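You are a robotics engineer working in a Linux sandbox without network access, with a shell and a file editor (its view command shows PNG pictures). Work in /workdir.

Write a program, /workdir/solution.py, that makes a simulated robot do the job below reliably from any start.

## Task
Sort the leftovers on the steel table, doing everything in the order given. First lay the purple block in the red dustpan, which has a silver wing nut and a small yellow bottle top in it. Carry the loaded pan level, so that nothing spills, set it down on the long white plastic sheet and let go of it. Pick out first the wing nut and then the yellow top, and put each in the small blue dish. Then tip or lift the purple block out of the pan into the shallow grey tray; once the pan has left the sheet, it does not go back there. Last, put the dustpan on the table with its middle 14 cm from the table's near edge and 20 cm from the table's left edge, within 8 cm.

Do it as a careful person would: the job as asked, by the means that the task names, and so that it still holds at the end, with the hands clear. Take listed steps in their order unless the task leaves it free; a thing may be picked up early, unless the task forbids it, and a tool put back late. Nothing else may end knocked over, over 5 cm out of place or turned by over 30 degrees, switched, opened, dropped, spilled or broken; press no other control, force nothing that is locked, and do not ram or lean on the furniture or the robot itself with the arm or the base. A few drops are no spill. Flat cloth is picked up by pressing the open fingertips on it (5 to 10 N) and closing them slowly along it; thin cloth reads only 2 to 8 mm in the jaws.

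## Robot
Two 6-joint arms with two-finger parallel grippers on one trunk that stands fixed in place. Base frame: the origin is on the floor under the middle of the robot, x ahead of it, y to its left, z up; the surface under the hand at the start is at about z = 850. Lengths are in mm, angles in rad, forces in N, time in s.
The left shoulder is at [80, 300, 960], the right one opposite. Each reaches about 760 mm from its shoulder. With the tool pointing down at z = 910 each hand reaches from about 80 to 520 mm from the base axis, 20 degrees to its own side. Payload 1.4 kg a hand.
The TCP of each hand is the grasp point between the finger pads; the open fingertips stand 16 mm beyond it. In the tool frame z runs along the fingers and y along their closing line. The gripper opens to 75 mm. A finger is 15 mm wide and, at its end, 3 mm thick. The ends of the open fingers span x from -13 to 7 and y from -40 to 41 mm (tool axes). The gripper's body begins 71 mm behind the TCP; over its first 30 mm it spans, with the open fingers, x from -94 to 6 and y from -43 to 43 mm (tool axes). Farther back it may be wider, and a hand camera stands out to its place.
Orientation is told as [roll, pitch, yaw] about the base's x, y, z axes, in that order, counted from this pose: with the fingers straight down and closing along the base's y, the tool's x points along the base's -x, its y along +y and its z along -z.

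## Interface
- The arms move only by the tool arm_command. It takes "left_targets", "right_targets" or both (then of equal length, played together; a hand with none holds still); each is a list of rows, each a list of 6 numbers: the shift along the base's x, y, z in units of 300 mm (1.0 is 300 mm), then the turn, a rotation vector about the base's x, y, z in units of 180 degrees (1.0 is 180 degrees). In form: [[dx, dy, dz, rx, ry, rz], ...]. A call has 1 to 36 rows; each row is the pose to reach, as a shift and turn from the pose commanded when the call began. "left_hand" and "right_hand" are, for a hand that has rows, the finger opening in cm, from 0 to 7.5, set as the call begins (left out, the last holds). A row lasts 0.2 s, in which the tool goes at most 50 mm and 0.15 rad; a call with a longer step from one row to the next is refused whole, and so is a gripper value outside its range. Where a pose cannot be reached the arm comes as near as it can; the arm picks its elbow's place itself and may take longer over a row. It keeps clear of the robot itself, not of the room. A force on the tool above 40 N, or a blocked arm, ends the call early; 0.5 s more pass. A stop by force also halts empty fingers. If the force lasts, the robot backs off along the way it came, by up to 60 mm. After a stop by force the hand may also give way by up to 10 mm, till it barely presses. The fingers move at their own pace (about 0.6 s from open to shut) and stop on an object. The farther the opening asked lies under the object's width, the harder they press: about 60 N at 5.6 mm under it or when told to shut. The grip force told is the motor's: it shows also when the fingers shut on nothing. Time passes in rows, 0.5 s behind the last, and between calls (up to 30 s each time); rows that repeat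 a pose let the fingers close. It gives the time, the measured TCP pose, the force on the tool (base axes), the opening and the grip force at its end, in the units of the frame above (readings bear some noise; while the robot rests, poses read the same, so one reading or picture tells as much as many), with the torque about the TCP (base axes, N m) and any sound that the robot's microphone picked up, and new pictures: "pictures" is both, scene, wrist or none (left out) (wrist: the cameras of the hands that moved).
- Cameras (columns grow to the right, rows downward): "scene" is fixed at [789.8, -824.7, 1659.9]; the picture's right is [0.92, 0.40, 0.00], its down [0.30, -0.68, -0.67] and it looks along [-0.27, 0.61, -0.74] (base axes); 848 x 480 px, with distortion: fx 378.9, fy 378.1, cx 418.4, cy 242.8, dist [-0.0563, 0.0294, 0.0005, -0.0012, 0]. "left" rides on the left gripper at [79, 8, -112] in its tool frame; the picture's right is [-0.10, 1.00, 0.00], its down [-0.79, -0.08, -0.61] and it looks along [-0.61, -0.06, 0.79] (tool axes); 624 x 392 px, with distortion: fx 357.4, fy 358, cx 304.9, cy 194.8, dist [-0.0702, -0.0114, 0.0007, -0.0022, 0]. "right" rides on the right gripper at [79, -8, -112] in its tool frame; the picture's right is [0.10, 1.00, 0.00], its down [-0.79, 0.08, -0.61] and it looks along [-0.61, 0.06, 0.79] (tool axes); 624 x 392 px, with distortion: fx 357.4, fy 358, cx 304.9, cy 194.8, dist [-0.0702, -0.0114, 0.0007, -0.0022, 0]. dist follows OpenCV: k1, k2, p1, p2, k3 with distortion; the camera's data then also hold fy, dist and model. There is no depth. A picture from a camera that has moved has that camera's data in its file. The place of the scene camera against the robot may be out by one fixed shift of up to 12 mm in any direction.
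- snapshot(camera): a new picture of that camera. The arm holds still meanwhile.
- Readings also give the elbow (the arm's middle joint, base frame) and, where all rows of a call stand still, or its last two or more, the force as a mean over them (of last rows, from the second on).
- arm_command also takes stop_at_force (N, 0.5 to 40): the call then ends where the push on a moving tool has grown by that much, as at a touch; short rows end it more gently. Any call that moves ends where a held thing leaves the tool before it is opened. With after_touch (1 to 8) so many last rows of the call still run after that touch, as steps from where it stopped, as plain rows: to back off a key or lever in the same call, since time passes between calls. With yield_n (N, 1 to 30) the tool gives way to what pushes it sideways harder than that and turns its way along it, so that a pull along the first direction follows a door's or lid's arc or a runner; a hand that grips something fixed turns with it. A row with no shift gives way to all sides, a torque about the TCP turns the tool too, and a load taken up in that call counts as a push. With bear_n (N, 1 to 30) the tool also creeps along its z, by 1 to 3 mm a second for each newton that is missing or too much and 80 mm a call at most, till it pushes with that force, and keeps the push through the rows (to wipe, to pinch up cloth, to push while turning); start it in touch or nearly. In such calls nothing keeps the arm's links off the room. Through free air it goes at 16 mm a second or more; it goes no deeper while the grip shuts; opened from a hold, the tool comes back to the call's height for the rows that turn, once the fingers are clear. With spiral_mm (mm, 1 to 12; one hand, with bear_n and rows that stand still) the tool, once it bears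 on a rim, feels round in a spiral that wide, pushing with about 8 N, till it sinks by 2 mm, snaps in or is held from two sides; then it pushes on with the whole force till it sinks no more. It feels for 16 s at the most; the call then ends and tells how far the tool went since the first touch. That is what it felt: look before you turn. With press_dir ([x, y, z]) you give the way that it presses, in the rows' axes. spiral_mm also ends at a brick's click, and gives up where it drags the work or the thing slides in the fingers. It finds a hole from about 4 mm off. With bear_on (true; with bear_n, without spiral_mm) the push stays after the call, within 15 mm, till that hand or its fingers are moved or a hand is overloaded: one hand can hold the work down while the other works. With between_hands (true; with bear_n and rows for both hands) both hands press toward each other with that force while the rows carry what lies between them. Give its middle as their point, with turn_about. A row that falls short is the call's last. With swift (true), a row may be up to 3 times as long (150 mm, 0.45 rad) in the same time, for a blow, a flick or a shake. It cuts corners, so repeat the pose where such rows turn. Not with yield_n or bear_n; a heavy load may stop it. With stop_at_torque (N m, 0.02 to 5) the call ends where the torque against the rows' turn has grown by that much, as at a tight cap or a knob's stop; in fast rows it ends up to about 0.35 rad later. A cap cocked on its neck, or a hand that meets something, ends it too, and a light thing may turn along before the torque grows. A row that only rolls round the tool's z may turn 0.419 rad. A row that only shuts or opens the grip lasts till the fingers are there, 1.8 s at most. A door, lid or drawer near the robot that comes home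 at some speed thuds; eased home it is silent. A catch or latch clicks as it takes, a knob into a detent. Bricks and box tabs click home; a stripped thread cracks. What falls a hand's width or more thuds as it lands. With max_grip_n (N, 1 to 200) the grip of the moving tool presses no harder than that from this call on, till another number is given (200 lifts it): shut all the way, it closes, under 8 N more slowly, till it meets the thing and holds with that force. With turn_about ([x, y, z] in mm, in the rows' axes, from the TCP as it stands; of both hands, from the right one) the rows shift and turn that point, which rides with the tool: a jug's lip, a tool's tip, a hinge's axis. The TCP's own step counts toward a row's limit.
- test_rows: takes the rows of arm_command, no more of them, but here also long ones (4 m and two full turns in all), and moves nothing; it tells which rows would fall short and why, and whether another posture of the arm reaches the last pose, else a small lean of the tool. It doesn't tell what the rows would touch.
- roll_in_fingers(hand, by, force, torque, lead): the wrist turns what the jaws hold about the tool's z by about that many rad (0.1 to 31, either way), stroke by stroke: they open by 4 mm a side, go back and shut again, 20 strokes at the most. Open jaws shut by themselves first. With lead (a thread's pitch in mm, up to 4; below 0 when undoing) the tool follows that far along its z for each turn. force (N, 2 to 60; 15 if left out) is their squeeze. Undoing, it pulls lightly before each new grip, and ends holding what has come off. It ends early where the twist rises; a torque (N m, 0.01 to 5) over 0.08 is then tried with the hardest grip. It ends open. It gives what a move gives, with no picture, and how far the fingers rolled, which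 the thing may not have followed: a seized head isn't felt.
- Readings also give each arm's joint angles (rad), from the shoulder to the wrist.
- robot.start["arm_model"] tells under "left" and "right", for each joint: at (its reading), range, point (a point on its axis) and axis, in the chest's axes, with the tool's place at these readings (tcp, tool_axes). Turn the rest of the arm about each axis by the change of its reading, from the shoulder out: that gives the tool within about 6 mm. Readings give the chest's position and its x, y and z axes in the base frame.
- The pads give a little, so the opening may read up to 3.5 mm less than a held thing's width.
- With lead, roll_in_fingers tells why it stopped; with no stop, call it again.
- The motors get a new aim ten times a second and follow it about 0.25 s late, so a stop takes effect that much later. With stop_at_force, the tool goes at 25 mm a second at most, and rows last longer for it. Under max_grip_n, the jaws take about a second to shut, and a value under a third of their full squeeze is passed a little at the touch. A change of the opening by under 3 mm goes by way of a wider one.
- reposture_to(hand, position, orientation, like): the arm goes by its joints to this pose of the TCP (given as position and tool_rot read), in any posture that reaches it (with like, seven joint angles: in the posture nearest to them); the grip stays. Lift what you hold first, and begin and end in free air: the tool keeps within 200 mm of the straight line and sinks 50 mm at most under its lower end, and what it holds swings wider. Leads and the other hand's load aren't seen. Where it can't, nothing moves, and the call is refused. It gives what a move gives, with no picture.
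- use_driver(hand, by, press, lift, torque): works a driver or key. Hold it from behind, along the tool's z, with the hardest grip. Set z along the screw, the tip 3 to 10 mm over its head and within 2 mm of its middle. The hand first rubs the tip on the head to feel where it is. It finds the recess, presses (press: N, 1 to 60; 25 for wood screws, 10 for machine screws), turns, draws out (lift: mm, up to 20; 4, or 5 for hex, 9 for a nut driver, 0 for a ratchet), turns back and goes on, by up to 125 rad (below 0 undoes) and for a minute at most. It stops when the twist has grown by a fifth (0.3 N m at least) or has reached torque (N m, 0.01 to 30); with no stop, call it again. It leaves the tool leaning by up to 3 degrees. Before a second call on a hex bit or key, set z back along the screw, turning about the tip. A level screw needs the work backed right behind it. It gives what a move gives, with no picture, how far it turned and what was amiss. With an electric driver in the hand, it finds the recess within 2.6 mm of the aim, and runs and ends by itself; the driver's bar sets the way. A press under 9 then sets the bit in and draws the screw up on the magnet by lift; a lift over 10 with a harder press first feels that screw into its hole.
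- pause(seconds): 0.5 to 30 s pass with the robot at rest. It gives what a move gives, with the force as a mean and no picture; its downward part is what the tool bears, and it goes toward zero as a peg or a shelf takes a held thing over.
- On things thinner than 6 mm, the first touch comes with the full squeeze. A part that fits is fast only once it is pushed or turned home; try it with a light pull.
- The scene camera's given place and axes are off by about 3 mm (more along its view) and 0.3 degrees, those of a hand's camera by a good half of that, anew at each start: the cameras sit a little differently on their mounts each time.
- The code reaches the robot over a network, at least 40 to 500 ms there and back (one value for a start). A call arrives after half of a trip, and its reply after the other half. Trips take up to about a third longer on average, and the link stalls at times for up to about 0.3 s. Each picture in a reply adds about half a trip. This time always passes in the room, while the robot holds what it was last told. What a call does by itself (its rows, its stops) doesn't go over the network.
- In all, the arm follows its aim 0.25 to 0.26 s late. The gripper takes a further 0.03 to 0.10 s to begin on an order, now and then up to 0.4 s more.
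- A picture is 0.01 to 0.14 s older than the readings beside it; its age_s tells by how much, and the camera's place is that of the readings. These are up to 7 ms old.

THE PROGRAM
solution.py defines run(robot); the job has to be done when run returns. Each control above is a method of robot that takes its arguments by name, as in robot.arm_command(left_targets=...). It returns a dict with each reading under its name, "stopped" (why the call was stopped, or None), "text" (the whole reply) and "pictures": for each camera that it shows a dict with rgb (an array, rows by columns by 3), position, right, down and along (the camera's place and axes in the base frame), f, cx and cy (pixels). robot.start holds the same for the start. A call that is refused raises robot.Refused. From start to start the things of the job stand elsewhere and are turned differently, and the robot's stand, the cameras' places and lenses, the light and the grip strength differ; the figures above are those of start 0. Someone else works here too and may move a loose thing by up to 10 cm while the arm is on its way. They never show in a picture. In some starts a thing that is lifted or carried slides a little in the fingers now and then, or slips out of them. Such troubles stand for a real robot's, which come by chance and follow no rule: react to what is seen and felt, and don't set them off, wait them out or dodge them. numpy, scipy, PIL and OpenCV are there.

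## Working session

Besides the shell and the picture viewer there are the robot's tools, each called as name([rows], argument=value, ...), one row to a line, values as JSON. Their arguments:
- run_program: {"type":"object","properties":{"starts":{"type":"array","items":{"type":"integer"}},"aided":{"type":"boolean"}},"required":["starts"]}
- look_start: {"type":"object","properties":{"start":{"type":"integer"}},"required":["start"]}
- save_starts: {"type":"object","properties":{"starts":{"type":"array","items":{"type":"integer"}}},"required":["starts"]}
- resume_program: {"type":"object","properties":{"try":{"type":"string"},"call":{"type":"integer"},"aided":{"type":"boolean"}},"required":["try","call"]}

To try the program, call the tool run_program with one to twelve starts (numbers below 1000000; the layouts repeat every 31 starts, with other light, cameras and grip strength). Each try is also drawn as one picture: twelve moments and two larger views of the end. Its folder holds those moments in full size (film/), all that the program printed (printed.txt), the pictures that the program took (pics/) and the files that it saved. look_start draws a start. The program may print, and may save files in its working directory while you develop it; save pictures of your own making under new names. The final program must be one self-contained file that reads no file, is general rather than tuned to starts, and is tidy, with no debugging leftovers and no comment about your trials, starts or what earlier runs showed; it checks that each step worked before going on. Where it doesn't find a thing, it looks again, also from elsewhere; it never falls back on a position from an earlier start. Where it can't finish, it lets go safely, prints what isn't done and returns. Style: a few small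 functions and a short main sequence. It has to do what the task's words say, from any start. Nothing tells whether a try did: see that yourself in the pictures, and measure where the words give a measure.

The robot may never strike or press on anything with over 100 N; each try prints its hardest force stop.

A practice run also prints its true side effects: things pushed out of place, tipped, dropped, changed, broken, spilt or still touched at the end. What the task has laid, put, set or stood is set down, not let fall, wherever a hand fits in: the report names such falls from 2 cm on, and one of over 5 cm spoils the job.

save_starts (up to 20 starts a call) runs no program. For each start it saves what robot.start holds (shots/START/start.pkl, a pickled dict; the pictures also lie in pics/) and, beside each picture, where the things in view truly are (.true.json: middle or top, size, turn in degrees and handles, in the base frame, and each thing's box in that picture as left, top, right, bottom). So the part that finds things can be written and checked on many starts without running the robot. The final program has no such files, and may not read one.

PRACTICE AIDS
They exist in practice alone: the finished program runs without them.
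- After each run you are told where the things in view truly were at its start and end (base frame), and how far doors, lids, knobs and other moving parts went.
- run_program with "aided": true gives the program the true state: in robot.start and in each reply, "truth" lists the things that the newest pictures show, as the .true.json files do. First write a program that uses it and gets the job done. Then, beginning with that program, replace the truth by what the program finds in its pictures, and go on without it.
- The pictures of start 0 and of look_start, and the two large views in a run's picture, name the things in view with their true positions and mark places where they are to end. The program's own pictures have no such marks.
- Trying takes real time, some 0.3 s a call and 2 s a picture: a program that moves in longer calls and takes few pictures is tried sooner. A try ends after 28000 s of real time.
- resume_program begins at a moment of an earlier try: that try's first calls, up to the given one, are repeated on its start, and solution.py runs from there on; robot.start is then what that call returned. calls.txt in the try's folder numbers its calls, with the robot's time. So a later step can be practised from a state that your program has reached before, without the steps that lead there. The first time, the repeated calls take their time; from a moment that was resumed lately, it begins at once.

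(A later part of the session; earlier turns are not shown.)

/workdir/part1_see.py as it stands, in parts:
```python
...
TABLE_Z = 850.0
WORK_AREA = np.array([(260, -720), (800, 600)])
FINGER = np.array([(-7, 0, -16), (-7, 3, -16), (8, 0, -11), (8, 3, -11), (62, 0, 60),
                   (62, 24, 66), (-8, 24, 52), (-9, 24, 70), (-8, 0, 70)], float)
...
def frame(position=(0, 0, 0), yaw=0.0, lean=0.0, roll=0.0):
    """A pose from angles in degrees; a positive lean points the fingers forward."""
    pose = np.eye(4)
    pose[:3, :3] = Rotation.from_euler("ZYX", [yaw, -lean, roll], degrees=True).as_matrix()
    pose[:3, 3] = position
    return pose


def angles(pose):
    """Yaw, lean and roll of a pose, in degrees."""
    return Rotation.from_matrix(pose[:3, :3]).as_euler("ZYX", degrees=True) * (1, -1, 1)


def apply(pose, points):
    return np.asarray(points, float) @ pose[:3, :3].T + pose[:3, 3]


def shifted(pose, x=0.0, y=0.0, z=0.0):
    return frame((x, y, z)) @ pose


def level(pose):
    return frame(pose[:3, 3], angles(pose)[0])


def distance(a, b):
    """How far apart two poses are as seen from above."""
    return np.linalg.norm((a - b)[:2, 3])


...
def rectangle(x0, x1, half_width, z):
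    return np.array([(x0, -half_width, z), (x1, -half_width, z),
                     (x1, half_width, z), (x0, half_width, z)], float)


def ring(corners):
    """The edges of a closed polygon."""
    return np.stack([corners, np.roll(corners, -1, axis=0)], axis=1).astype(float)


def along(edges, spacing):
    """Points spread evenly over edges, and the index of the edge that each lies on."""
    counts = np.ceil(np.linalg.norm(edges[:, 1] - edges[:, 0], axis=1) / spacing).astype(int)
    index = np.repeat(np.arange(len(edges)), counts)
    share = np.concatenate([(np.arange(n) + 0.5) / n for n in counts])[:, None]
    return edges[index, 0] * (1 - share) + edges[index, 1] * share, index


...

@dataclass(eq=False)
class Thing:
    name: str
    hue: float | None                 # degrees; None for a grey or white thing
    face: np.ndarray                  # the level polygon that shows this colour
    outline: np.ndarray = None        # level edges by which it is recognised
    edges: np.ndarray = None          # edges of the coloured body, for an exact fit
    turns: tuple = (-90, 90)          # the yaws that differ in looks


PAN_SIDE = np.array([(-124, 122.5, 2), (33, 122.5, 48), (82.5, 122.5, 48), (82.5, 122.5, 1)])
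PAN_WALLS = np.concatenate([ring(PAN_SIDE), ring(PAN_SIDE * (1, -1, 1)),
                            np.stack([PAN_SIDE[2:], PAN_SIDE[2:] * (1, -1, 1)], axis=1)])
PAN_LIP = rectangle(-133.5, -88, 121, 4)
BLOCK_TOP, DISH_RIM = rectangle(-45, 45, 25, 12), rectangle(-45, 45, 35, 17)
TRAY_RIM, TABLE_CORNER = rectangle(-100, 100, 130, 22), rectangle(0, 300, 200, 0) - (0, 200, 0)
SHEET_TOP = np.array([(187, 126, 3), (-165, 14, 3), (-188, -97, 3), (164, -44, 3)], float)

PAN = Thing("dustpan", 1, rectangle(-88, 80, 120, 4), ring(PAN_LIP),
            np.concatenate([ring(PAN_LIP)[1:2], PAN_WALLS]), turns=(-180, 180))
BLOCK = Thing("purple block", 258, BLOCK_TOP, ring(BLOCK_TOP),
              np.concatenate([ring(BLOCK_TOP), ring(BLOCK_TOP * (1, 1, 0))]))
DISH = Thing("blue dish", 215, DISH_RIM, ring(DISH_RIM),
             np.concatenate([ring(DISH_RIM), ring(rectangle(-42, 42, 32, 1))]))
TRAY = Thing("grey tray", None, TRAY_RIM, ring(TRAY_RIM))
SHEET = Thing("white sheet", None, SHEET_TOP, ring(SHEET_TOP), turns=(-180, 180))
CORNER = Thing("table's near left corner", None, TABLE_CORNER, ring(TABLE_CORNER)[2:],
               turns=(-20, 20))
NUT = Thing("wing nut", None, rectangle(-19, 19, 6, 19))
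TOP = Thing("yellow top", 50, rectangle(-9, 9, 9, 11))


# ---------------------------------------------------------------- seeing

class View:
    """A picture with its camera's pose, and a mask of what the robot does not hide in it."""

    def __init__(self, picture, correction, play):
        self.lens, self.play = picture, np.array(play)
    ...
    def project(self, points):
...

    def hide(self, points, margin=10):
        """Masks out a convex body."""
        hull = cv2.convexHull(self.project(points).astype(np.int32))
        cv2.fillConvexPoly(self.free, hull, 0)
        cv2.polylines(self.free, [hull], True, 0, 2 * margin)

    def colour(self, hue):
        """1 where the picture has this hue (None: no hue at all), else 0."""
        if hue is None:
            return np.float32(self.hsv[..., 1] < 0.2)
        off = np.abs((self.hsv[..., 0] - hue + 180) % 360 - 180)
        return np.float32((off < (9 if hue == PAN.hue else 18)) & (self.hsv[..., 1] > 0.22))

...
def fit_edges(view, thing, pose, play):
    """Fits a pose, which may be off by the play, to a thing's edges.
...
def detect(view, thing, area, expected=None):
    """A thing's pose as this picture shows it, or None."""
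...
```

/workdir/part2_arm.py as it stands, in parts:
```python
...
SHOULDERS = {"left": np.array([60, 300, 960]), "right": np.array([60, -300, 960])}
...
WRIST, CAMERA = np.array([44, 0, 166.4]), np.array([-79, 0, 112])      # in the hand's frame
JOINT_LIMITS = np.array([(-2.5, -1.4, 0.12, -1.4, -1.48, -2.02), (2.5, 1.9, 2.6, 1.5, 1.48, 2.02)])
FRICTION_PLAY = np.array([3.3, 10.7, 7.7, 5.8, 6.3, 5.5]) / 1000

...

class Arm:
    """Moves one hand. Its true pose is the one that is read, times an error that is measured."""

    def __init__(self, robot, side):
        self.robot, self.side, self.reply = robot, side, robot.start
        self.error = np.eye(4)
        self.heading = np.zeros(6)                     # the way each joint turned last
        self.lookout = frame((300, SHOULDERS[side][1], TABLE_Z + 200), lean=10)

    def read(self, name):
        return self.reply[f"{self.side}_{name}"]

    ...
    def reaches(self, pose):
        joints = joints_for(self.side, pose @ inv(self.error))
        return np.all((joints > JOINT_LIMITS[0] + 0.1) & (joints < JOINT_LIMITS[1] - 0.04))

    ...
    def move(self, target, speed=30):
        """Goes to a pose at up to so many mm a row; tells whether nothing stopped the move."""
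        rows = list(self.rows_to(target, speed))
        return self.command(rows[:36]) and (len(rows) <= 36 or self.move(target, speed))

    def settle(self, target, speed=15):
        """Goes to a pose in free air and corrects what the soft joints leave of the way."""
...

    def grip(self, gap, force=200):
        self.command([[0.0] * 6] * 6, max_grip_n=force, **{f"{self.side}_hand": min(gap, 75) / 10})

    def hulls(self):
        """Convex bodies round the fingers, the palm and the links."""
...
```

run_program(starts=[1,63,40,17,32,5], aided=true)

```text
start 1: the program ran to its end; ended at 24 s after 9 calls; force stops 0; side effects: none; picture: runs/011_start1/film.png
truly, at the start (base frame, mm): purple acrylic block middle [408.0, 333.0, 856.0], turned -179.0 degrees; dustpan middle [598.0, 150.0, 882.0], turned 180.0 degrees; white acrylic offcut middle [550.0, -85.0, 851.0], turned 90.0 degrees; wing nut middle [560.0, 90.0, 863.0], turned 90.0 degrees; dish for end caps top [398.0, -414.0, 854.0], turned -47.0 degrees; yellow bottle top middle [560.0, 210.0, 859.0], turned 90.0 degrees; tray for cut strokes top [570.0, -380.0, 853.0], turned -180.0 degrees; bare back strip of the steel table top [495.0, -500.0, 850.0], turned 90.0 degrees; silicone end cap middle [390.0, -387.0, 857.0], turned 58.0 degrees; silicone end cap middle [407.0, -404.0, 857.0], turned -30.0 degrees; silicone end cap middle [371.0, -405.0, 857.0], turned -31.0 degrees; silicone end cap middle [388.0, -422.0, 857.0], turned -4.0 degrees; silicone end cap middle [423.0, -422.0, 857.0], turned 31.0 degrees; silicone end cap middle [404.0, -440.0, 857.0], turned 98.0 degrees; length of soft neon flex middle [686.0, -411.0, 855.0]; spring clamp middle [818.0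, 349.0, 862.0], turned 95.0 degrees
truly, at the end (base frame, mm): purple acrylic block middle [408.0, 333.0, 856.0], turned -179.0 degrees; dustpan middle [598.0, 150.0, 882.0], turned 180.0 degrees; white acrylic offcut middle [550.0, -85.0, 851.0], turned 90.0 degrees; wing nut middle [560.0, 90.0, 863.0], turned 90.0 degrees; dish for end caps top [398.0, -414.0, 854.0], turned -47.0 degrees; yellow bottle top middle [560.0, 210.0, 859.0], turned 90.0 degrees; tray for cut strokes top [570.0, -380.0, 853.0], turned -180.0 degrees; bare back strip of the steel table top [495.0, -500.0, 850.0], turned 90.0 degrees; silicone end cap middle [390.0, -387.0, 857.0], turned 58.0 degrees; silicone end cap middle [371.0, -405.0, 857.0], turned -31.0 degrees; silicone end cap middle [407.0, -404.0, 857.0], turned -30.0 degrees; silicone end cap middle [388.0, -422.0, 857.0], turned -4.0 degrees; silicone end cap middle [423.0, -422.0, 857.0], turned 31.0 degrees; silicone end cap middle [404.0, -440.0, 857.0], turned 98.0 degrees
left [398. 300. 935.] err [ 0.2 -0.2 -0.8] [-0.1 -0.4  0.1] None
left [ 300.  300. 1050.] err [-0.4  0.   1. ] [ 0.1  0.3 -0. ] None
right [ 394. -297.  934.] err [-0.5 -0.2 -1.7] [-0.  -0.2 -0. ] None
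right [ 300. -300. 1050.] err [ 0.2 -0.2  2.5] [-0.5  0.1  0. ] None

start 63: the program ran to its end; ended at 24 s after 9 calls; force stops 0; side effects: none; picture: runs/011_start63/film.png
truly, at the start (base frame, mm): purple acrylic block middle [408.0, 333.0, 856.0], turned -179.0 degrees; dustpan middle [598.0, 150.0, 882.0], turned 180.0 degrees; white acrylic offcut middle [550.0, -85.0, 851.0], turned 90.0 degrees; wing nut middle [560.0, 90.0, 863.0], turned 90.0 degrees; dish for end caps top [398.0, -414.0, 854.0], turned -47.0 degrees; yellow bottle top middle [560.0, 210.0, 859.0], turned 90.0 degrees; tray for cut strokes top [570.0, -380.0, 853.0], turned -180.0 degrees; bare back strip of the steel table top [495.0, -500.0, 850.0], turned 90.0 degrees; silicone end cap middle [390.0, -387.0, 857.0], turned 58.0 degrees; silicone end cap middle [407.0, -404.0, 857.0], turned -30.0 degrees; silicone end cap middle [371.0, -405.0, 857.0], turned -31.0 degrees; silicone end cap middle [388.0, -422.0, 857.0], turned -4.0 degrees; silicone end cap middle [423.0, -422.0, 857.0], turned 31.0 degrees; silicone end cap middle [404.0, -440.0, 857.0], turned 98.0 degrees; length of soft neon flex middle [686.0, -411.0, 855.0]; spring clamp middle [818.0, 349.0, 862.0], turned 95.0 degrees
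truly, at the end (base frame, mm): purple acrylic block middle [408.0, 333.0, 856.0], turned -179.0 degrees; dustpan middle [598.0, 150.0, 882.0], turned 180.0 degrees; white acrylic offcut middle [550.0, -85.0, 851.0], turned 90.0 degrees; wing nut middle [560.0, 90.0, 863.0], turned 90.0 degrees; dish for end caps top [398.0, -414.0, 854.0], turned -47.0 degrees; yellow bottle top middle [560.0, 210.0, 859.0], turned 90.0 degrees; tray for cut strokes top [570.0, -380.0, 853.0], turned -180.0 degrees; bare back strip of the steel table top [495.0, -500.0, 850.0], turned 90.0 degrees; silicone end cap middle [390.0, -387.0, 857.0], turned 58.0 degrees; silicone end cap middle [371.0, -405.0, 857.0], turned -31.0 degrees; silicone end cap middle [407.0, -404.0, 857.0], turned -30.0 degrees; silicone end cap middle [388.0, -422.0, 857.0], turned -4.0 degrees; silicone end cap middle [423.0, -422.0, 857.0], turned 31.0 degrees; silicone end cap middle [404.0, -440.0, 857.0], turned 98.0 degrees; length of soft neon flex middle [686.0, -411.0, 855.0]
left [398. 303. 935.] err [-0.1  0.5 -1.9] [ 0.1 -0.3 -0. ] None
left [ 300.  300. 1050.] err [-0.4 -0.6  3.2] [-0.   0.4 -0.1] None
right [ 396. -303.  934.] err [-0.6 -0.5 -1. ] [-0.1 -0.3  0. ] None
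right [ 300. -300. 1050.] err [ 0.9  1.4 -0.1] [0.1 0.2 0.3] None

start 40: the program ran to its end; ended at 26 s after 9 calls; force stops 0; side effects: none; picture: runs/011_start40/film.png
truly, at the start (base frame, mm): purple acrylic block middle [482.0, 403.0, 856.0], turned -120.0 degrees; dustpan middle [648.0, 200.0, 882.0], turned 180.0 degrees; white acrylic offcut middle [600.0, -35.0, 851.0], turned 90.0 degrees; wing nut middle [610.0, 140.0, 863.0], turned 90.0 degrees; dish for end caps top [446.0, -218.0, 854.0], turned -126.0 degrees; yellow bottle top middle [610.0, 260.0, 859.0], turned 90.0 degrees; tray for cut strokes top [620.0, -330.0, 853.0], turned -180.0 degrees; silicone end cap middle [443.0, -244.0, 857.0], turned -48.0 degrees; silicone end cap middle [422.0, -229.0, 857.0], turned 18.0 degrees; silicone end cap middle [457.0, -225.0, 857.0], turned -109.0 degrees; silicone end cap middle [436.0, -210.0, 857.0], turned -83.0 degrees; silicone end cap middle [471.0, -205.0, 857.0], turned -21.0 degrees; silicone end cap middle [450.0, -190.0, 857.0], turned -110.0 degrees; length of soft neon flex middle [736.0, -361.0, 855.0]
truly, at the end (base frame, mm): purple acrylic block middle [482.0, 403.0, 856.0], turned -120.0 degrees; dustpan middle [648.0, 200.0, 882.0], turned 180.0 degrees; white acrylic offcut middle [600.0, -35.0, 851.0], turned 90.0 degrees; wing nut middle [610.0, 140.0, 863.0], turned 90.0 degrees; dish for end caps top [446.0, -218.0, 854.0], turned -126.0 degrees; yellow bottle top middle [610.0, 260.0, 859.0], turned 90.0 degrees; tray for cut strokes top [620.0, -330.0, 853.0], turned -180.0 degrees; bare back strip of the steel table top [545.0, -450.0, 850.0], turned 90.0 degrees; silicone end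 cap middle [422.0, -229.0, 857.0], turned 18.0 degrees; silicone end cap middle [443.0, -244.0, 857.0], turned -48.0 degrees; silicone end cap middle [436.0, -210.0, 857.0], turned -83.0 degrees; silicone end cap middle [457.0, -225.0, 857.0], turned -109.0 degrees; silicone end cap middle [450.0, -190.0, 857.0], turned -110.0 degrees; silicone end cap middle [471.0, -205.0, 857.0], turned -21.0 degrees
left [283. 574. 944.] err [ 0.6 -0.3 -0.8] [-0.  -0.4 -0.3] None
left [ 300.  300. 1050.] err [-1.2  0.4  2.4] [-0.1  0.5  0.2] None
right [ 396. -298.  935.] err [-0.5  0.4 -2. ] [-0.1 -0.3  0. ] None
right [ 300. -300. 1050.] err [ 1.  -0.8  2.4] [-0.4  0.4 -0.1] None

start 17: the program ran to its end; ended at 26 s after 9 calls; force stops 0; side effects: none; picture: runs/011_start17/film.png
truly, at the start (base frame, mm): purple acrylic block middle [498.0, 402.0, 856.0], turned 126.0 degrees; dustpan middle [548.0, 200.0, 882.0], turned 180.0 degrees; white acrylic offcut middle [500.0, -35.0, 851.0], turned 90.0 degrees; wing nut middle [510.0, 140.0, 863.0], turned 90.0 degrees; dish for end caps top [361.0, -233.0, 854.0], turned -83.0 degrees; yellow bottle top middle [510.0, 260.0, 859.0], turned 90.0 degrees; tray for cut strokes top [446.0, -458.0, 853.0], turned 78.0 degrees; bare back strip of the steel table top [445.0, -450.0, 850.0], turned 90.0 degrees; silicone end cap middle [377.0, -254.0, 857.0], turned -5.0 degrees; silicone end cap middle [351.0, -257.0, 857.0], turned 61.0 degrees; silicone end cap middle [374.0, -230.0, 857.0], turned -66.0 degrees; silicone end cap middle [348.0, -234.0, 857.0], turned -40.0 degrees; silicone end cap middle [371.0, -207.0, 857.0], turned 22.0 degrees; silicone end cap middle [345.0, -210.0, 857.0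], turned -68.0 degrees; length of soft neon flex middle [636.0, -361.0, 855.0]; solder reel middle [648.0, -656.0, 866.0], turned -80.0 degrees
truly, at the end (base frame, mm): purple acrylic block middle [498.0, 402.0, 856.0], turned 126.0 degrees; dustpan middle [548.0, 200.0, 882.0], turned 180.0 degrees; white acrylic offcut middle [500.0, -35.0, 851.0], turned 90.0 degrees; wing nut middle [510.0, 140.0, 863.0], turned 90.0 degrees; dish for end caps top [361.0, -233.0, 854.0], turned -83.0 degrees; yellow bottle top middle [510.0, 260.0, 859.0], turned 90.0 degrees; tray for cut strokes top [446.0, -458.0, 853.0], turned 78.0 degrees; bare back strip of the steel table top [445.0, -450.0, 850.0], turned 90.0 degrees; silicone end cap middle [351.0, -257.0, 857.0], turned 61.0 degrees; silicone end cap middle [348.0, -234.0, 857.0], turned -40.0 degrees; silicone end cap middle [377.0, -254.0, 857.0], turned -5.0 degrees; silicone end cap middle [345.0, -210.0, 857.0], turned -68.0 degrees; silicone end cap middle [374.0, -230.0, 857.0], turned -66.0 degrees; silicone end cap middle [371.0, -207.0, 857.0], turned 22.0 degrees; length of soft neon flex middle [636.0, -361.0, 855.0]
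left [287. 578. 942.] err [ 0.4 -0.8 -3.2] [-0.  -0.2 -0.2] None
left [ 300.  300. 1050.] err [-1.4  0.7  4.4] [-0.2  0.4  0.3] None
right [ 398. -298.  936.] err [-1.4  0.7 -0.4] [ 0.1 -0.4  0.1] None
right [ 300. -300. 1050.] err [ 2.1 -1.9  1. ] [-0.5  0.7 -0.1] None

start 32: the program ran to its end; ended at 23 s after 9 calls; force stops 0; side effects: none; picture: runs/011_start32/film.png
truly, at the start (base frame, mm): purple acrylic block middle [408.0, 333.0, 856.0], turned -179.0 degrees; dustpan middle [598.0, 150.0, 882.0], turned 180.0 degrees; white acrylic offcut middle [550.0, -85.0, 851.0], turned 90.0 degrees; wing nut middle [560.0, 90.0, 863.0], turned 90.0 degrees; dish for end caps top [398.0, -414.0, 854.0], turned -47.0 degrees; yellow bottle top middle [560.0, 210.0, 859.0], turned 90.0 degrees; tray for cut strokes top [570.0, -380.0, 853.0], turned -180.0 degrees; bare back strip of the steel table top [495.0, -500.0, 850.0], turned 90.0 degrees; silicone end cap middle [390.0, -387.0, 857.0], turned 58.0 degrees; silicone end cap middle [407.0, -404.0, 857.0], turned -30.0 degrees; silicone end cap middle [371.0, -405.0, 857.0], turned -31.0 degrees; silicone end cap middle [388.0, -422.0, 857.0], turned -4.0 degrees; silicone end cap middle [423.0, -422.0, 857.0], turned 31.0 degrees; silicone end cap middle [404.0, -440.0, 857.0], turned 98.0 degrees; length of soft neon flex middle [686.0, -411.0, 855.0]; spring clamp middle [818.0, 349.0, 862.0], turned 95.0 degrees
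truly, at the end (base frame, mm): purple acrylic block middle [408.0, 333.0, 856.0], turned -179.0 degrees; dustpan middle [598.0, 150.0, 882.0], turned 180.0 degrees; white acrylic offcut middle [550.0, -85.0, 851.0], turned 90.0 degrees; wing nut middle [560.0, 90.0, 863.0], turned 90.0 degrees; dish for end caps top [398.0, -414.0, 854.0], turned -47.0 degrees; yellow bottle top middle [560.0, 210.0, 859.0], turned 90.0 degrees; tray for cut strokes top [570.0, -380.0, 853.0], turned -180.0 degrees; bare back strip of the steel table top [495.0, -500.0, 850.0], turned 90.0 degrees; silicone end cap middle [390.0, -387.0, 857.0], turned 58.0 degrees; silicone end cap middle [371.0, -405.0, 857.0], turned -31.0 degrees; silicone end cap middle [407.0, -404.0, 857.0], turned -30.0 degrees; silicone end cap middle [388.0, -422.0, 857.0], turned -4.0 degrees; silicone end cap middle [423.0, -422.0, 857.0], turned 31.0 degrees; silicone end cap middle [404.0, -440.0, 857.0], turned 98.0 degrees
left [398. 297. 936.] err [-0.5 -0.3 -2.2] [-0.1 -0.6  0. ] None
left [ 300.  300. 1050.] err [-0.1  0.6  3.9] [0.5 0.6 0.1] None
right [ 394. -299.  935.] err [-0.4 -0.4 -1.5] [-0.1 -0.6  0. ] None
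right [ 300. -300. 1050.] err [-0.5  0.3  2.4] [-0.2  0.6 -0.2] None

start 5: the program ran to its end; ended at 24 s after 9 calls; force stops 0; side effects: none; picture: runs/011_start5/film.png
truly, at the start (base frame, mm): purple acrylic block middle [531.0, 384.0, 856.0], turned -8.0 degrees; dustpan middle [648.0, 200.0, 882.0], turned 180.0 degrees; white acrylic offcut middle [600.0, -35.0, 851.0], turned 90.0 degrees; wing nut middle [610.0, 140.0, 863.0], turned 90.0 degrees; dish for end caps top [443.0, -348.0, 854.0], turned 176.0 degrees; yellow bottle top middle [610.0, 260.0, 859.0], turned 90.0 degrees; tray for cut strokes top [620.0, -330.0, 853.0], turned -180.0 degrees; bare back strip of the steel table top [545.0, -450.0, 850.0], turned 90.0 degrees; silicone end cap middle [421.0, -334.0, 857.0], turned -39.0 degrees; silicone end cap middle [445.0, -335.0, 857.0], turned -141.0 degrees; silicone end cap middle [419.0, -359.0, 857.0], turned -106.0 degrees; silicone end cap middle [443.0, -361.0, 857.0], turned -167.0 degrees; silicone end cap middle [469.0, -337.0, 857.0], turned -168.0 degrees; silicone end cap middle [467.0, -363.0, 857.0], turned -79.0 degrees; length of soft neon flex middle [736.0, -361.0, 855.0]
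truly, at the end (base frame, mm): purple acrylic block middle [531.0, 384.0, 856.0], turned -8.0 degrees; dustpan middle [648.0, 200.0, 882.0], turned 180.0 degrees; white acrylic offcut middle [600.0, -35.0, 851.0], turned 90.0 degrees; wing nut middle [610.0, 140.0, 863.0], turned 90.0 degrees; dish for end caps top [443.0, -348.0, 854.0], turned 176.0 degrees; yellow bottle top middle [610.0, 260.0, 859.0], turned 90.0 degrees; tray for cut strokes top [620.0, -330.0, 853.0], turned -180.0 degrees; bare back strip of the steel table top [545.0, -450.0, 850.0], turned 90.0 degrees; silicone end cap middle [421.0, -334.0, 857.0], turned -39.0 degrees; silicone end cap middle [419.0, -359.0, 857.0], turned -106.0 degrees; silicone end cap middle [445.0, -335.0, 857.0], turned -141.0 degrees; silicone end cap middle [443.0, -361.0, 857.0], turned -167.0 degrees; silicone end cap middle [469.0, -337.0, 857.0], turned -168.0 degrees; silicone end cap middle [467.0, -363.0, 857.0], turned -79.0 degrees
left [292. 569. 940.] err [-0.9 -1.  -1.2] [ 0.  -0.3 -0.3] None
left [ 300.  300. 1050.] err [-0.2  0.5  1.4] [-0.1  0.3  0.2] None
right [ 399. -299.  936.] err [-0.6  0.4 -1. ] [ 0.1 -0.4  0. ] None
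right [ 300. -300. 1050.] err [ 0.1 -0.3  1.7] [-0.3  0.5  0.1] None
```

```bash
cd /workdir && python3 - <<'E'
s=open('part1_see.py').read()
a=s.index('@dataclass'); b=s.index('# ---------------------------------------------------------------- seeing')
s=s[:a]+'''@dataclass(eq=False)
class Thing:
    name: str
    hue: float | None                 # degrees; None for a grey or white thing
    face: np.ndarray                  # the level polygon that shows this colour
    outline: np.ndarray = None        # level edges by which it is recognised
    edges: np.ndarray = None          # edges of the coloured body, for an exact fit
    turns: tuple = (-90, 90)          # the yaws that differ in looks
    widths: tuple = None              # the least and the most that the jaws read on it
    opening: float = 36               # of the jaws when they reach for it
    squeeze: float = 200


PAN_SIDE = np.array([(-124, 122.5, 2), (33, 122.5, 48), (82.5, 122.5, 48), (82.5, 122.5, 1)])
PAN_WALLS = np.concatenate([ring(PAN_SIDE), ring(PAN_SIDE * (1, -1, 1)),
                            np.stack([PAN_SIDE[2:], PAN_SIDE[2:] * (1, -1, 1)], axis=1)])
PAN_LIP, PAN_FOOT = rectangle(-133.5, -88, 121, 4), rectangle(-133.5, 82.5, 122.5, 0)
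BLOCK_TOP, DISH_RIM = rectangle(-45, 45, 25, 12), rectangle(-45, 45, 35, 17)
TRAY_RIM, TABLE_CORNER = rectangle(-100, 100, 130, 22), rectangle(0, 200, 100, 0) - (0, 100, 0)
SHEET_TOP = np.array([(187, 126, 3), (-165, 14, 3), (-188, -97, 3), (164, -44, 3)], float)
FLOOR = 4                                              # of the pan, the dish and the tray

PAN = Thing("dustpan", 1, rectangle(-88, 80, 120, FLOOR), ring(PAN_LIP),
            np.concatenate([ring(PAN_LIP)[1:2], PAN_WALLS]), (-180, 180), widths=(1, 6))
BLOCK = Thing("purple block", 258, BLOCK_TOP, ring(BLOCK_TOP),
              np.concatenate([ring(BLOCK_TOP), ring(BLOCK_TOP * (1, 1, 0))]),
              widths=(46, 53), opening=68)
DISH = Thing("blue dish", 215, DISH_RIM, ring(DISH_RIM),
             np.concatenate([ring(DISH_RIM), ring(rectangle(-42, 42, 32, 1))]))
TRAY = Thing("grey tray", None, TRAY_RIM, ring(TRAY_RIM))
SHEET = Thing("white sheet", None, SHEET_TOP, ring(SHEET_TOP), turns=(-180, 180))
CORNER = Thing("table's near left corner", None, TABLE_CORNER, ring(TABLE_CORNER)[2:],
               turns=(-20, 20))
NUT = Thing("wing nut", None, rectangle(-19, 19, 6, 17), widths=(1, 24), squeeze=35)
TOP = Thing("yellow top", 50, rectangle(-9, 9, 9, 11), widths=(8, 20), squeeze=20)


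'''+s[b:]
open('part1_see.py','w').write(s)
s=open('part2_arm.py').read()
s=s.replace("np.array([3.3, 10.7, 7.7, 5.8, 6.3, 5.5])","np.array([2.8, 9.0, 6.5, 4.5, 5.3, 4.5])")
s=s.replace('''    def grip(self''','''    def rise(self, height=HOVER):
        """Lifts the fingertips to this height over the table, if they are lower."""
        if tip_level(self.pose) < TABLE_Z + height - 8:
            self.move(at_height(self.pose, height))

    def travel(self, target):
        """Takes the empty hand to a pose above the things on the table."""
        self.rise()
        self.move(target)

    def touch_down(self, target):
        """Sinks to a pose on a surface, and on until the surface holds the hand back."""
        for depth in (6, 10, 14):
            aim = shifted(target, z=-depth)
            if not self.move(aim, speed=8) or self.pose[2, 3] > aim[2, 3] + 2.5:
                return

    def grip(self''')
s=s.replace('''class Arm:''','''def tip_level(pose):
    return apply(pose, FINGER[[0, 2]])[:, 2].min()


def at_height(pose, height):
    """A hand's pose, raised or lowered till the fingertips are so far over the table."""
    return shifted(pose, z=TABLE_Z + height - tip_level(pose))


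class Arm:''')
s=s.replace("FRICTION_PLAY =","HOVER = 65                                             # clears all that lies on the table\nFRICTION_PLAY =")
open('part2_arm.py','w').write(s)
E
cat > part3_job.py <<'E'


# ---------------------------------------------------------------- finding things

class Unfinished(Exception):
    """The job cannot go on, for the reason given."""


class Cell:
    """The robot at its table, and the latest known pose of each thing."""

    def __init__(self, robot):
        self.robot = robot
        self.left, self.right = self.arms = Arm(robot, "left"), Arm(robot, "right")
        self.scene_shift = np.zeros(3)
        self.places = {}

    def view(self, arm=None):
        """A new picture from a hand's camera, or without a hand from the scene camera."""
        camera = arm.side if arm else "scene"
        picture = self.robot.snapshot(camera=camera)["pictures"][camera]
        if arm:
            view = View(picture, arm.pose @ inv(arm.read_pose), (20, 20, 5, 1.5, 1.5, 10))
            view.hide(arm.hulls()[:3], 9)
        else:
            view = View(picture, frame(self.scene_shift), (20, 20, 0, 0, 0, 10))
            view.hide(self.left.hulls() + self.right.hulls(), 2)
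        return view

    def views(self, arm):
        """Pictures from more and more places, beginning where this hand is."""
        yield self.view(arm)
        yield self.view()
        for x, y in ((0, 0), (0, -130), (0, 130), (150, -130), (150, 130)):
            for other in self.arms:
                if not other.holding:
                    other.travel(shifted(other.lookout, x, y, -x / 3))
                    yield self.view(other)
            yield self.view()

    def sight(self, view, thing):
        """Notes a thing's pose if this picture shows it."""
        expected = self.places.get(thing)
        area = WORK_AREA if expected is None else expected[:2, 3] + [[-130], [130]]
        pose = detect(view, thing, area, expected)
        if pose is not None:
            self.places[thing] = level(pose)
        return pose is not None

    def locate(self, arm, *things):
        """Finds things anew; tells whether the hand saw them all without moving."""
        for count, view in enumerate(self.views(arm)):
            things = [thing for thing in things if not self.sight(view, thing)]
            if not things:
                return count == 0
        raise Unfinished(f"the {things[0].name} can't be found")

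    def calibrate(self, arm):
        """Measures how a hand is turned against its readings, by the level pan's true heading."""
        arm.travel(arm.lookout)
        arm.grip(0, 10)
        if not self.sight(self.view(), PAN):
            self.locate(arm, PAN)
        true, view = self.places[PAN], self.view(arm)
        view.play = np.array([30, 30, 15, 4, 4, 10])
        seen = detect(view, PAN, true[:2, 3] + [[-60], [60]], true)
        if seen is not None:
            before = arm.pose
            arm.error[:3, :3] = (inv(arm.read_pose) @ true @ inv(seen) @ before)[:3, :3]
            self.places[PAN] = arm.pose @ inv(before) @ seen
            self.scene_shift[:2] += (self.places[PAN] - true)[:2, 3]

    def obstacles(self, *spared):
        """Points along the upper edges of the known things."""
        return np.vstack([apply(pose, along(PAN_WALLS if thing is PAN else ring(thing.face), 5)[0])
                          for thing, pose in self.places.items()
                          if thing not in (SHEET, CORNER, *spared)])

    def lies_in(self, thing, container):
        x, y, _ = apply(inv(self.places[container]), self.places[thing][:3, 3])
        return cv2.pointPolygonTest(np.float32(container.face[:, :2]), (x, y), True) > 5


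# ---------------------------------------------------------------- planning

FINGER_SIDES = ConvexHull(FINGER).equations
PINCH = np.array([2, 0, -8])                           # where the fingertips hold a low thing
PAN_GRIP = np.array([-27, 121, 9])                     # on the left wall, abreast of the weight
CARRY_HEIGHT, PAN_HEIGHT = 40, 22


def clearance(hand, gap, obstacles):
    """How far the fingers and the hand's camera keep from some points."""
    points = apply(inv(hand), obstacles)
    camera = np.linalg.norm(points - CAMERA, axis=1).min() - 42
    points[:, 1] = np.abs(points[:, 1]) - gap / 2
    return min(camera, (points @ FINGER_SIDES[:, :3].T + FINGER_SIDES[:, 3]).max(axis=1).min())


def cheapest(arm, options, gap, obstacles, name):
    """Of (cost, hand pose) pairs, the reachable pose that is best once crowding is counted."""
    best, least = None, np.inf
    for cost, hand in sorted(options, key=lambda option: option[0]):
        if cost < least and arm.reaches(hand):
            cost += max(0, 4 - clearance(hand, gap, obstacles)) / 2
            cost += sum(not arm.reaches(shifted(hand, z=z)) for z in (15, 30, 45))
            if cost < least:
                best, least = hand, cost
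    if best is None:
        raise Unfinished(f"the {name} is out of the {arm.side} arm's reach")
    return best


def pinching(point, yaw, lean, roll):
    """The hand's pose with its fingertips on a point."""
    hand = frame(point, (yaw + 180) % 360 - 180, lean, roll) @ frame(-PINCH)
    return at_height(hand, point[2] - TABLE_Z)


def plan_grasp(cell, arm, thing):
    place = cell.places[thing]
    points = {PAN: [PAN_GRIP], BLOCK: [(x, 0, 0) for x in (0, -12, 12, -24, 24)]}.get(thing, [(0, 0, 0)])
    skews = {PAN: [0], BLOCK: range(-12, 13, 6), NUT: range(-40, 41, 10), TOP: range(0, 180, 10)}[thing]
    leans = range(30 if thing is PAN else 10, 46, 5)
    rolls = [0] if thing is PAN else (0, -7, 7)
    heading, present = angles(place)[0], angles(arm.pose)[0]
    options = []
    for point, flip, skew, lean, roll in product(points, (0, 180), skews, leans, rolls):
        yaw = (heading + flip + skew + 180) % 360 - 180
        cost = (abs(lean - 20) / 15 + abs(roll) / 4 + abs(yaw) / 200 + abs(yaw - present) / 100
                + abs(point[0]) / 15 + abs(skew) / {BLOCK: 5, NUT: 30}.get(thing, np.inf))
        options.append((cost, pinching(apply(place, point), yaw, lean, roll)))
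    return cheapest(arm, options, thing.opening, cell.obstacles(thing), thing.name)


def plan_release(cell, arm, thing, container, held):
    """The hand's pose that lays the held thing on a free spot in a container."""
    spots = {PAN: product((-30, -40, 0, 20), (4, *range(-80, 81, 20))),
             DISH: product((-12, 12), [0]),
             TRAY: product((0, -20, -40, 20, 40), (0, -30, -60, 30, 60))}[container]
    spots = np.array(list(spots))
    height = FLOOR + 7 * (container is DISH)           # the dish has small parts in it
    obstacles = cell.obstacles(thing)
    others, rim = cKDTree(obstacles[:, :2]), along(ring(thing.face), 10)[0]
    options = []
    for spot, turn in product(spots, range(0, 360, 15)):
        goal = cell.places[container] @ frame((*spot, height), turn)
        room = others.query(apply(goal, rim)[:, :2])[0].min()
        cost = np.linalg.norm(spot - spots[0]) / 40 + abs(angles(goal @ inv(held))[0]) / 90
        options.append((cost + max(0, 22 - room) / 4, goal @ inv(held)))
    return cheapest(arm, options, arm.gap + 10, obstacles, container.name)


def route(pan, start, goal):
    """Hand poses that carry a thing low, crossing the pan's walls where they are lowest."""
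    ends = apply(inv(pan), [start[:3, 3], goal[:3, 3]])[:, 1]
    way = np.sign(ends[1] - ends[0])
    poses = [start]
    for wall in (-122 * way, 122 * way):
        if min(ends) < wall < max(ends):
            for pose, y in ((start, wall - 68 * way), (goal, wall + 68 * way)):
                poses.append(frame(apply(pan, (-80, y, 0)), *angles(pose)))
    return [at_height(pose, CARRY_HEIGHT) for pose in (*poses, goal)]


def spot_on_sheet(cell):
    """The pan's pose near the sheet's middle, clear of other things and in the right arm's reach."""
    others = cKDTree(cell.obstacles(PAN, BLOCK, NUT, TOP)[:, :2])
    foot = along(ring(PAN_FOOT), 5)[0]

    def cost(pose):
        room = others.query(apply(pose, foot)[:, :2])[0].min()
        stretch = np.linalg.norm((pose[:3, 3] - SHOULDERS["right"])[:2]) - 540
        return distance(pose, cell.places[SHEET]) + 4 * max(0, 25 - room) + 1.5 * max(0, stretch)

    middle = frame(cell.places[SHEET][:3, 3] + (0, 0, SHEET_TOP[0, 2]))
    return min((shifted(middle, x, y) for x, y in product(range(-40, 11, 5), range(-30, 41, 5))), key=cost)


# ---------------------------------------------------------------- handling

def hover_over(cell, arm, thing, plan):
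    """Goes above a planned pose, until what the hand sees from there leaves the plan as it is."""
    target = plan()
    for _ in range(4):
        arm.travel(at_height(target, HOVER))
        seen = cell.locate(arm, thing)
        previous, target = target, plan()
        if seen and distance(previous, target) < 15:
            break
    return target


def straddle(cell, arm, thing):
    """Sets the open fingers round a thing; tells whether it is then seen between them."""
    grasp = hover_over(cell, arm, thing, lambda: plan_grasp(cell, arm, thing))
    if distance(arm.pose, grasp) > 15:
        arm.travel(at_height(grasp, HOVER))
    for _ in range(3):
        aimed_at = cell.places[thing]
        arm.settle(shifted(grasp, z=35 if thing is PAN else 22))
        if thing is PAN:
            arm.move(grasp, speed=10)
        else:
            arm.touch_down(grasp)
            cell.places[thing] = shifted(aimed_at, z=(arm.pose - grasp)[2, 3])
        cell.sight(cell.view(arm), thing)
        grasp = shifted(grasp, *(cell.places[thing] - aimed_at)[:3, 3])
        ahead, aside, _ = np.abs(apply(inv(level(arm.pose)), grasp[:3, 3]))
        if ahead < (3 if thing.edges is None else 8) and aside < 6:
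            return True
        if max(ahead, aside) > 15:
            break
        arm.move(shifted(arm.pose, z=20))
    return False


def pick(cell, arm, thing):
    """Grips a thing where it lies; returns its pose in the hand, or None."""
    arm.rise()
    arm.grip(thing.opening)
    if not straddle(cell, arm, thing):
        return None
    arm.grip(0, thing.squeeze)
    if not thing.widths[0] < arm.gap < thing.widths[1]:
        arm.grip(thing.opening)
        return None
    arm.holding = thing
    upright = level(arm.pose)
    x, _, z = apply(inv(upright), cell.places[thing][:3, 3])
    return inv(arm.pose) @ upright @ frame((x, -PAN_GRIP[1] * (thing is PAN), z))


def still_held(cell, arm, held):
    """Tells whether the thing is still in the fingers, and else notes where it fell."""
    thing = arm.holding
    pose = level(arm.pose @ held)
    cell.places[thing] = shifted(pose, z=TABLE_Z + 3 - pose[2, 3])
    if arm.gap < thing.widths[0]:
        arm.holding = None
    return arm.holding is not None


def release(arm):
    """Opens the fingers a little and draws them straight up."""
    arm.grip(arm.gap + (20 if arm.holding is PAN else 10))
    arm.holding = None
    arm.move(at_height(arm.pose, HOVER), speed=15)


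def deliver(cell, arm, held, container):
    """Carries the held thing to a container and lowers it in, unless it slips on the way."""
    thing = arm.holding
    goal = plan_release(cell, arm, thing, container, held)
    for _ in range(3):
        for pose in route(cell.places[PAN], arm.pose, goal):
            arm.move(pose, speed=20)
            if not still_held(cell, arm, held):
                return
        cell.locate(arm, container)
        previous, goal = goal, plan_release(cell, arm, thing, container, held)
        if distance(previous, goal) < 15:
            break
    arm.settle(at_height(goal, 30))
    if container is DISH:
        arm.move(goal, speed=8)
    else:
        arm.touch_down(goal)
    still_held(cell, arm, held)


def transfer(cell, arm, thing, container):
    """Puts a thing into a container, and begins again until it is seen to lie there."""
    for _ in range(6):
        held = pick(cell, arm, thing)
        if held is not None:
            deliver(cell, arm, held, container)
            release(arm)
            cell.locate(arm, container, thing)
            if cell.lies_in(thing, container):
                return
    raise Unfinished(f"the {thing.name} did not get into the {container.name}")


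def carry_level(cell, arm, held, goal):
    """Carries the pan low in short steps, levelling it by sight after each, and lowers it."""
    here = level(arm.pose @ held)
    for _ in range(12):
        arm.settle(shifted(here, z=TABLE_Z + PAN_HEIGHT - here[2, 3]) @ inv(held), speed=12)
        if not still_held(cell, arm, held):
            return
        pose, share = fit_edges(cell.view(arm), PAN, arm.pose @ held, np.array([8, 3, 8, 3, 6, 2]))
        if share > 0.5:
            held = inv(arm.pose) @ pose
        gap = distance(here, goal)
        if gap < 1:
            break
        if apply(arm.pose @ held, PAN_FOOT)[:, 2].min() > TABLE_Z + 10:
            share = 1 / np.ceil(gap / 100)
            here = frame((here + share * (goal - here))[:3, 3], (1 - share) * angles(here)[0])
    for depth in (0, 2, 2):
        arm.move(shifted(here, z=goal[2, 3] - depth - here[2, 3]) @ inv(held), speed=6)
    still_held(cell, arm, held)


def move_pan(cell, find_goal):
    """Stands the pan at its goal, and begins again until it is seen to be there."""
    arm = cell.left
    for _ in range(5):
        held = pick(cell, arm, PAN)
        if held is not None:
            goal = find_goal()
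            carry_level(cell, arm, held, goal)
            release(arm)
            arm.travel(cell.places[PAN] @ frame((-130, 122, 140), lean=15))
            cell.locate(arm, PAN)
            if distance(cell.places[PAN], goal) < 30:
                return
    raise Unfinished("the dustpan did not get to its place")


# ---------------------------------------------------------------- the job

def survey(cell):
    cell.right.travel(cell.right.lookout)
    cell.right.grip(0, 10)
    cell.calibrate(cell.left)
    cell.places[NUT] = cell.places[TOP] = shifted(cell.places[PAN], z=FLOOR)
    cell.locate(cell.left, CORNER, BLOCK, NUT, TOP)
    cell.locate(None, SHEET, TRAY, DISH)


def pan_to_sheet(cell):
    def find_goal():
        cell.locate(None, SHEET, TRAY, DISH)
        return spot_on_sheet(cell)

    load = {thing: inv(cell.places[PAN]) @ cell.places[thing] for thing in (BLOCK, NUT, TOP)}
    move_pan(cell, find_goal)
    cell.left.travel(cell.left.lookout)
    cell.calibrate(cell.right)
    cell.places.update({thing: cell.places[PAN] @ pose for thing, pose in load.items()})
    cell.locate(cell.right, DISH, *load)


def pan_to_corner(cell):
    cell.right.travel(cell.right.lookout)
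    move_pan(cell, lambda: frame(apply(cell.places[CORNER], (145, -200, 0))))
    cell.left.travel(cell.left.lookout)


def run(robot):
    cell = Cell(robot)
    steps = [("find the things", lambda: survey(cell)),
             ("lay the block in the pan", lambda: transfer(cell, cell.left, BLOCK, PAN)),
             ("set the pan on the sheet", lambda: pan_to_sheet(cell)),
             ("put the wing nut in the dish", lambda: transfer(cell, cell.right, NUT, DISH)),
             ("put the yellow top in the dish", lambda: transfer(cell, cell.right, TOP, DISH)),
             ("lift the block into the tray", lambda: transfer(cell, cell.right, BLOCK, TRAY)),
             ("put the pan in its place", lambda: pan_to_corner(cell))]
    try:
        while steps:
            steps[0][1]()
            steps.pop(0)
    except (Unfinished, robot.Refused) as reason:
        print(f"Stopped: {reason}. Not done: {'; '.join(name for name, _ in steps)}.")
E
python3 - <<'E'
s=open('part1_see.py').read()
a=s.index('    def hide('); b=s.index('    def colour(')
s=s[:a]+'''    def hide(self, bodies, margin):
        """Masks out convex bodies, and so many pixels round them."""
        for corners in bodies:
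            hull = cv2.convexHull(self.project(corners).astype(np.int32))
            cv2.fillConvexPoly(self.free, hull, 0)
            cv2.polylines(self.free, [hull], True, 0, 2 * margin)

'''+s[b:]
open('part1_see.py','w').write(s)
s=open('part2_arm.py').read()
s=s.replace("        self.error = np.eye(4)\n","        self.error, self.holding = np.eye(4), None\n")
open('part2_arm.py','w').write(s)
E
cat > debug.py <<'E'


# ======== development only
import pickle as _pk, traceback as _tb, time as _time
np.set_printoptions(precision=1, suppress=True, linewidth=200)
_NAMES = {PAN:('dustpan',180,(-38,0,-32)),SHEET:('white acrylic offcut',90,(0,-15,-1)),DISH:('dish for end caps',0,(0,0,-4)),TRAY:('tray for cut strokes',0,(0,0,-3)),BLOCK:('purple acrylic block',0,(0,0,-6)),NUT:('wing nut',0,(0,0,-9)),TOP:('yellow bottle top',0,(0,0,-5)),CORNER:('bare back strip of the steel table',90,(-145,970,0))}
_D = dict(truth={}, views=[], out=None, n=0, last={})
def _say(*a): print(*a, file=_D['out'], flush=True)
def _true(th, T=None):
    n, dy, off = _NAMES[th]; t = (_D['truth'] if T is None else T).get(n)
    return None if t is None else frame(t.get('centre', t.get('top')), t.get('yaw', 0) - dy) @ frame(off)
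def _fmt(p): return 'None' if p is None else f"{p[:3,3].round().astype(int)}{angles(p).round().astype(int)}"
def _err(th, p, T=None):
    T = _true(th, T)
    if p is None or T is None: return None
    per = 180 if th.turns[1] == 90 else 360
    return np.r_[(p - T)[:3, 3], (angles(p)[0] - angles(T)[0] + per / 2) % per - per / 2]
class _Robot:
    def __init__(s, r): s.r = r; s.start = r.start; s.Refused = r.Refused; s.note(r.start)
    def note(s, r):
        for t in r.get('truth') or []:
            _D['truth'][t['name']] = t
            if t['name'] in [v[0] for v in _NAMES.values()]:
                now = np.r_[t.get('centre', t.get('top')), t.get('yaw', 0) % 360, t.get('tilt', 0)]; old = _D['last'].setdefault(t['name'], now)
                if np.abs(now - old).max() > 1.5: _say('        TRUE', t['name'][:9], now.astype(int), t.get('foot_top_z', [0])[0]); _D['last'][t['name']] = now
        return r
    def snapshot(s, **k): _D['n'] += 1; return s.note(s.r.snapshot(**k))
    def arm_command(s, **k):
        _D['n'] += 1; r = s.note(s.r.arm_command(**k))
        if r['stopped']: _say('    STOPPED', r['stopped'])
        return r
def _wrap(owner, name, before=None, after=None):
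    f = owner[name] if isinstance(owner, dict) else getattr(owner, name)
    def g(*a, **k):
        if before: before(*a, **k)
        r = f(*a, **k)
        if after: after(r, *a, **k)
        return r
    owner.__setitem__(name, g) if isinstance(owner, dict) else setattr(owner, name, g)
def _view(v, cell, arm=None):
    v.i = len(_D['views']); v.cam = arm.side if arm else 'scene'
    lens = dict(v.lens); lens['rgb'] = cv2.imencode('.png', np.asarray(lens['rgb']))[1]
    _D['views'].append(dict(cam=v.cam, lens=lens, pose=v.pose, play=v.play, free=np.packbits(v.free > 0, axis=1), truth=dict(_D['truth']), det=[], call=_D['n'], places={t.name: p for t, p in cell.places.items()}, hand=arm and arm.pose))
def _det(p, view, thing, *a):
    _D['views'][view.i]['det'].append((thing.name, a, p))
    _say(f'    see v{view.i} {view.cam[0]} {thing.name[-7:]}', _fmt(p), 'err', _err(thing, p), *_D.pop('q', []))
_run = run
def run(robot):
    _D['out'] = open('dev.txt', 'w'); G = globals(); t0 = _time.time()
    _wrap(Cell, 'view', after=_view); _wrap(G, 'detect', after=_det)
    _wrap(G, 'match_outline', after=lambda r, *a: _D.setdefault('q', []).append(f'm{r[1]:.2f}'))
    _wrap(G, 'fit_edges', after=lambda r, v, th, p, play: _D.setdefault('q', []).append(f'f{r[1]:.2f}') if play[0] > 10 else _say(f'    held v{v.i}', _fmt(p), '->', _fmt(r[0]), round(r[1], 2)))
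    _wrap(Arm, 'move', after=lambda r, s, T, *a, **k: _say(f"  #{_D['n']} {s.side[0]} move", _fmt(T), 'err', (s.pose - T)[:3, 3], (angles(s.pose) - angles(T)).round().astype(int), 'gap', s.gap))
    _wrap(Arm, 'grip', after=lambda r, s, g, *a: _say(f"  #{_D['n']} {s.side[0]} grip", round(g), '->', s.gap, s.read('grasp_force')))
    _wrap(Cell, 'calibrate', after=lambda r, c, arm, *a: _say('CALIB', arm.side, angles(arm.error), c.scene_shift))
    for n in ('survey', 'transfer', 'move_pan', 'pick', 'deliver', 'carry_level', 'release'):
        _wrap(G, n, before=lambda *a, n=n: _say(n.upper(), *[x.name for x in a if isinstance(x, Thing)]))
    try: _run(_Robot(robot))
    except Exception: _say(_tb.format_exc()); print(_tb.format_exc()[-600:])
    _say('END real', round(_time.time() - t0), 'cpu', round(_time.process_time())); _pk.dump(_D['views'], open('views.pkl', 'wb'))
E
cat > build.sh <<'E'
#!/bin/bash
# build.sh dev|final
cd /workdir; cat part1_see.py part2_arm.py part3_job.py > solution.py
[ "$1" = dev ] && cat debug.py >> solution.py
python3 -c "exec(open('solution.py').read())" && wc -l solution.py
E
chmod +x build.sh; ./build.sh dev
```

```text
864 solution.py
```

run_program(starts=[5], aided=true)

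```text
start 5: the program ran to its end; ended at 210 s after 112 calls; force stops 0; side effects: none; picture: runs/012_start5/film.png
truly, at the start (base frame, mm): purple acrylic block middle [531.0, 384.0, 856.0], turned -8.0 degrees; dustpan middle [648.0, 200.0, 882.0], turned 180.0 degrees; white acrylic offcut middle [600.0, -35.0, 851.0], turned 90.0 degrees; wing nut middle [610.0, 140.0, 863.0], turned 90.0 degrees; dish for end caps top [443.0, -348.0, 854.0], turned 176.0 degrees; yellow bottle top middle [610.0, 260.0, 859.0], turned 90.0 degrees; tray for cut strokes top [620.0, -330.0, 853.0], turned -180.0 degrees; bare back strip of the steel table top [545.0, -450.0, 850.0], turned 90.0 degrees; silicone end cap middle [421.0, -334.0, 857.0], turned -39.0 degrees; silicone end cap middle [445.0, -335.0, 857.0], turned -141.0 degrees; silicone end cap middle [419.0, -359.0, 857.0], turned -106.0 degrees; silicone end cap middle [443.0, -361.0, 857.0], turned -167.0 degrees; silicone end cap middle [469.0, -337.0, 857.0], turned -168.0 degrees; silicone end cap middle [467.0, -363.0, 857.0], turned -79.0 degrees; length of soft neon flex middle [736.0, -361.0, 855.0]
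truly, at the end (base frame, mm): purple acrylic block middle [529.0, -57.0, 863.0], turned -17.0 degrees; dustpan middle [602.0, -63.0, 885.0], turned 178.0 degrees; white acrylic offcut middle [600.0, -35.0, 851.0], turned 90.0 degrees; wing nut middle [563.0, -121.0, 866.0], turned 88.0 degrees; dish for end caps top [443.0, -348.0, 854.0], turned 176.0 degrees; yellow bottle top middle [566.0, -2.0, 862.0], turned 89.0 degrees; tray for cut strokes top [620.0, -330.0, 853.0], turned -180.0 degrees; bare back strip of the steel table top [545.0, -450.0, 850.0], turned 90.0 degrees; silicone end cap middle [421.0, -334.0, 857.0], turned -39.0 degrees; silicone end cap middle [419.0, -359.0, 857.0], turned -106.0 degrees; silicone end cap middle [445.0, -335.0, 857.0], turned -141.0 degrees; silicone end cap middle [443.0, -361.0, 857.0], turned -167.0 degrees; silicone end cap middle [469.0, -337.0, 857.0], turned -168.0 degrees; silicone end cap middle [467.0, -363.0, 857.0], turned -79.0 degrees
Stopped: the wing nut is out of the right arm's reach. Not done: put the wing nut in the dish; put the yellow top in the dish; lift the block into the tray; put the pan in its place.
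```

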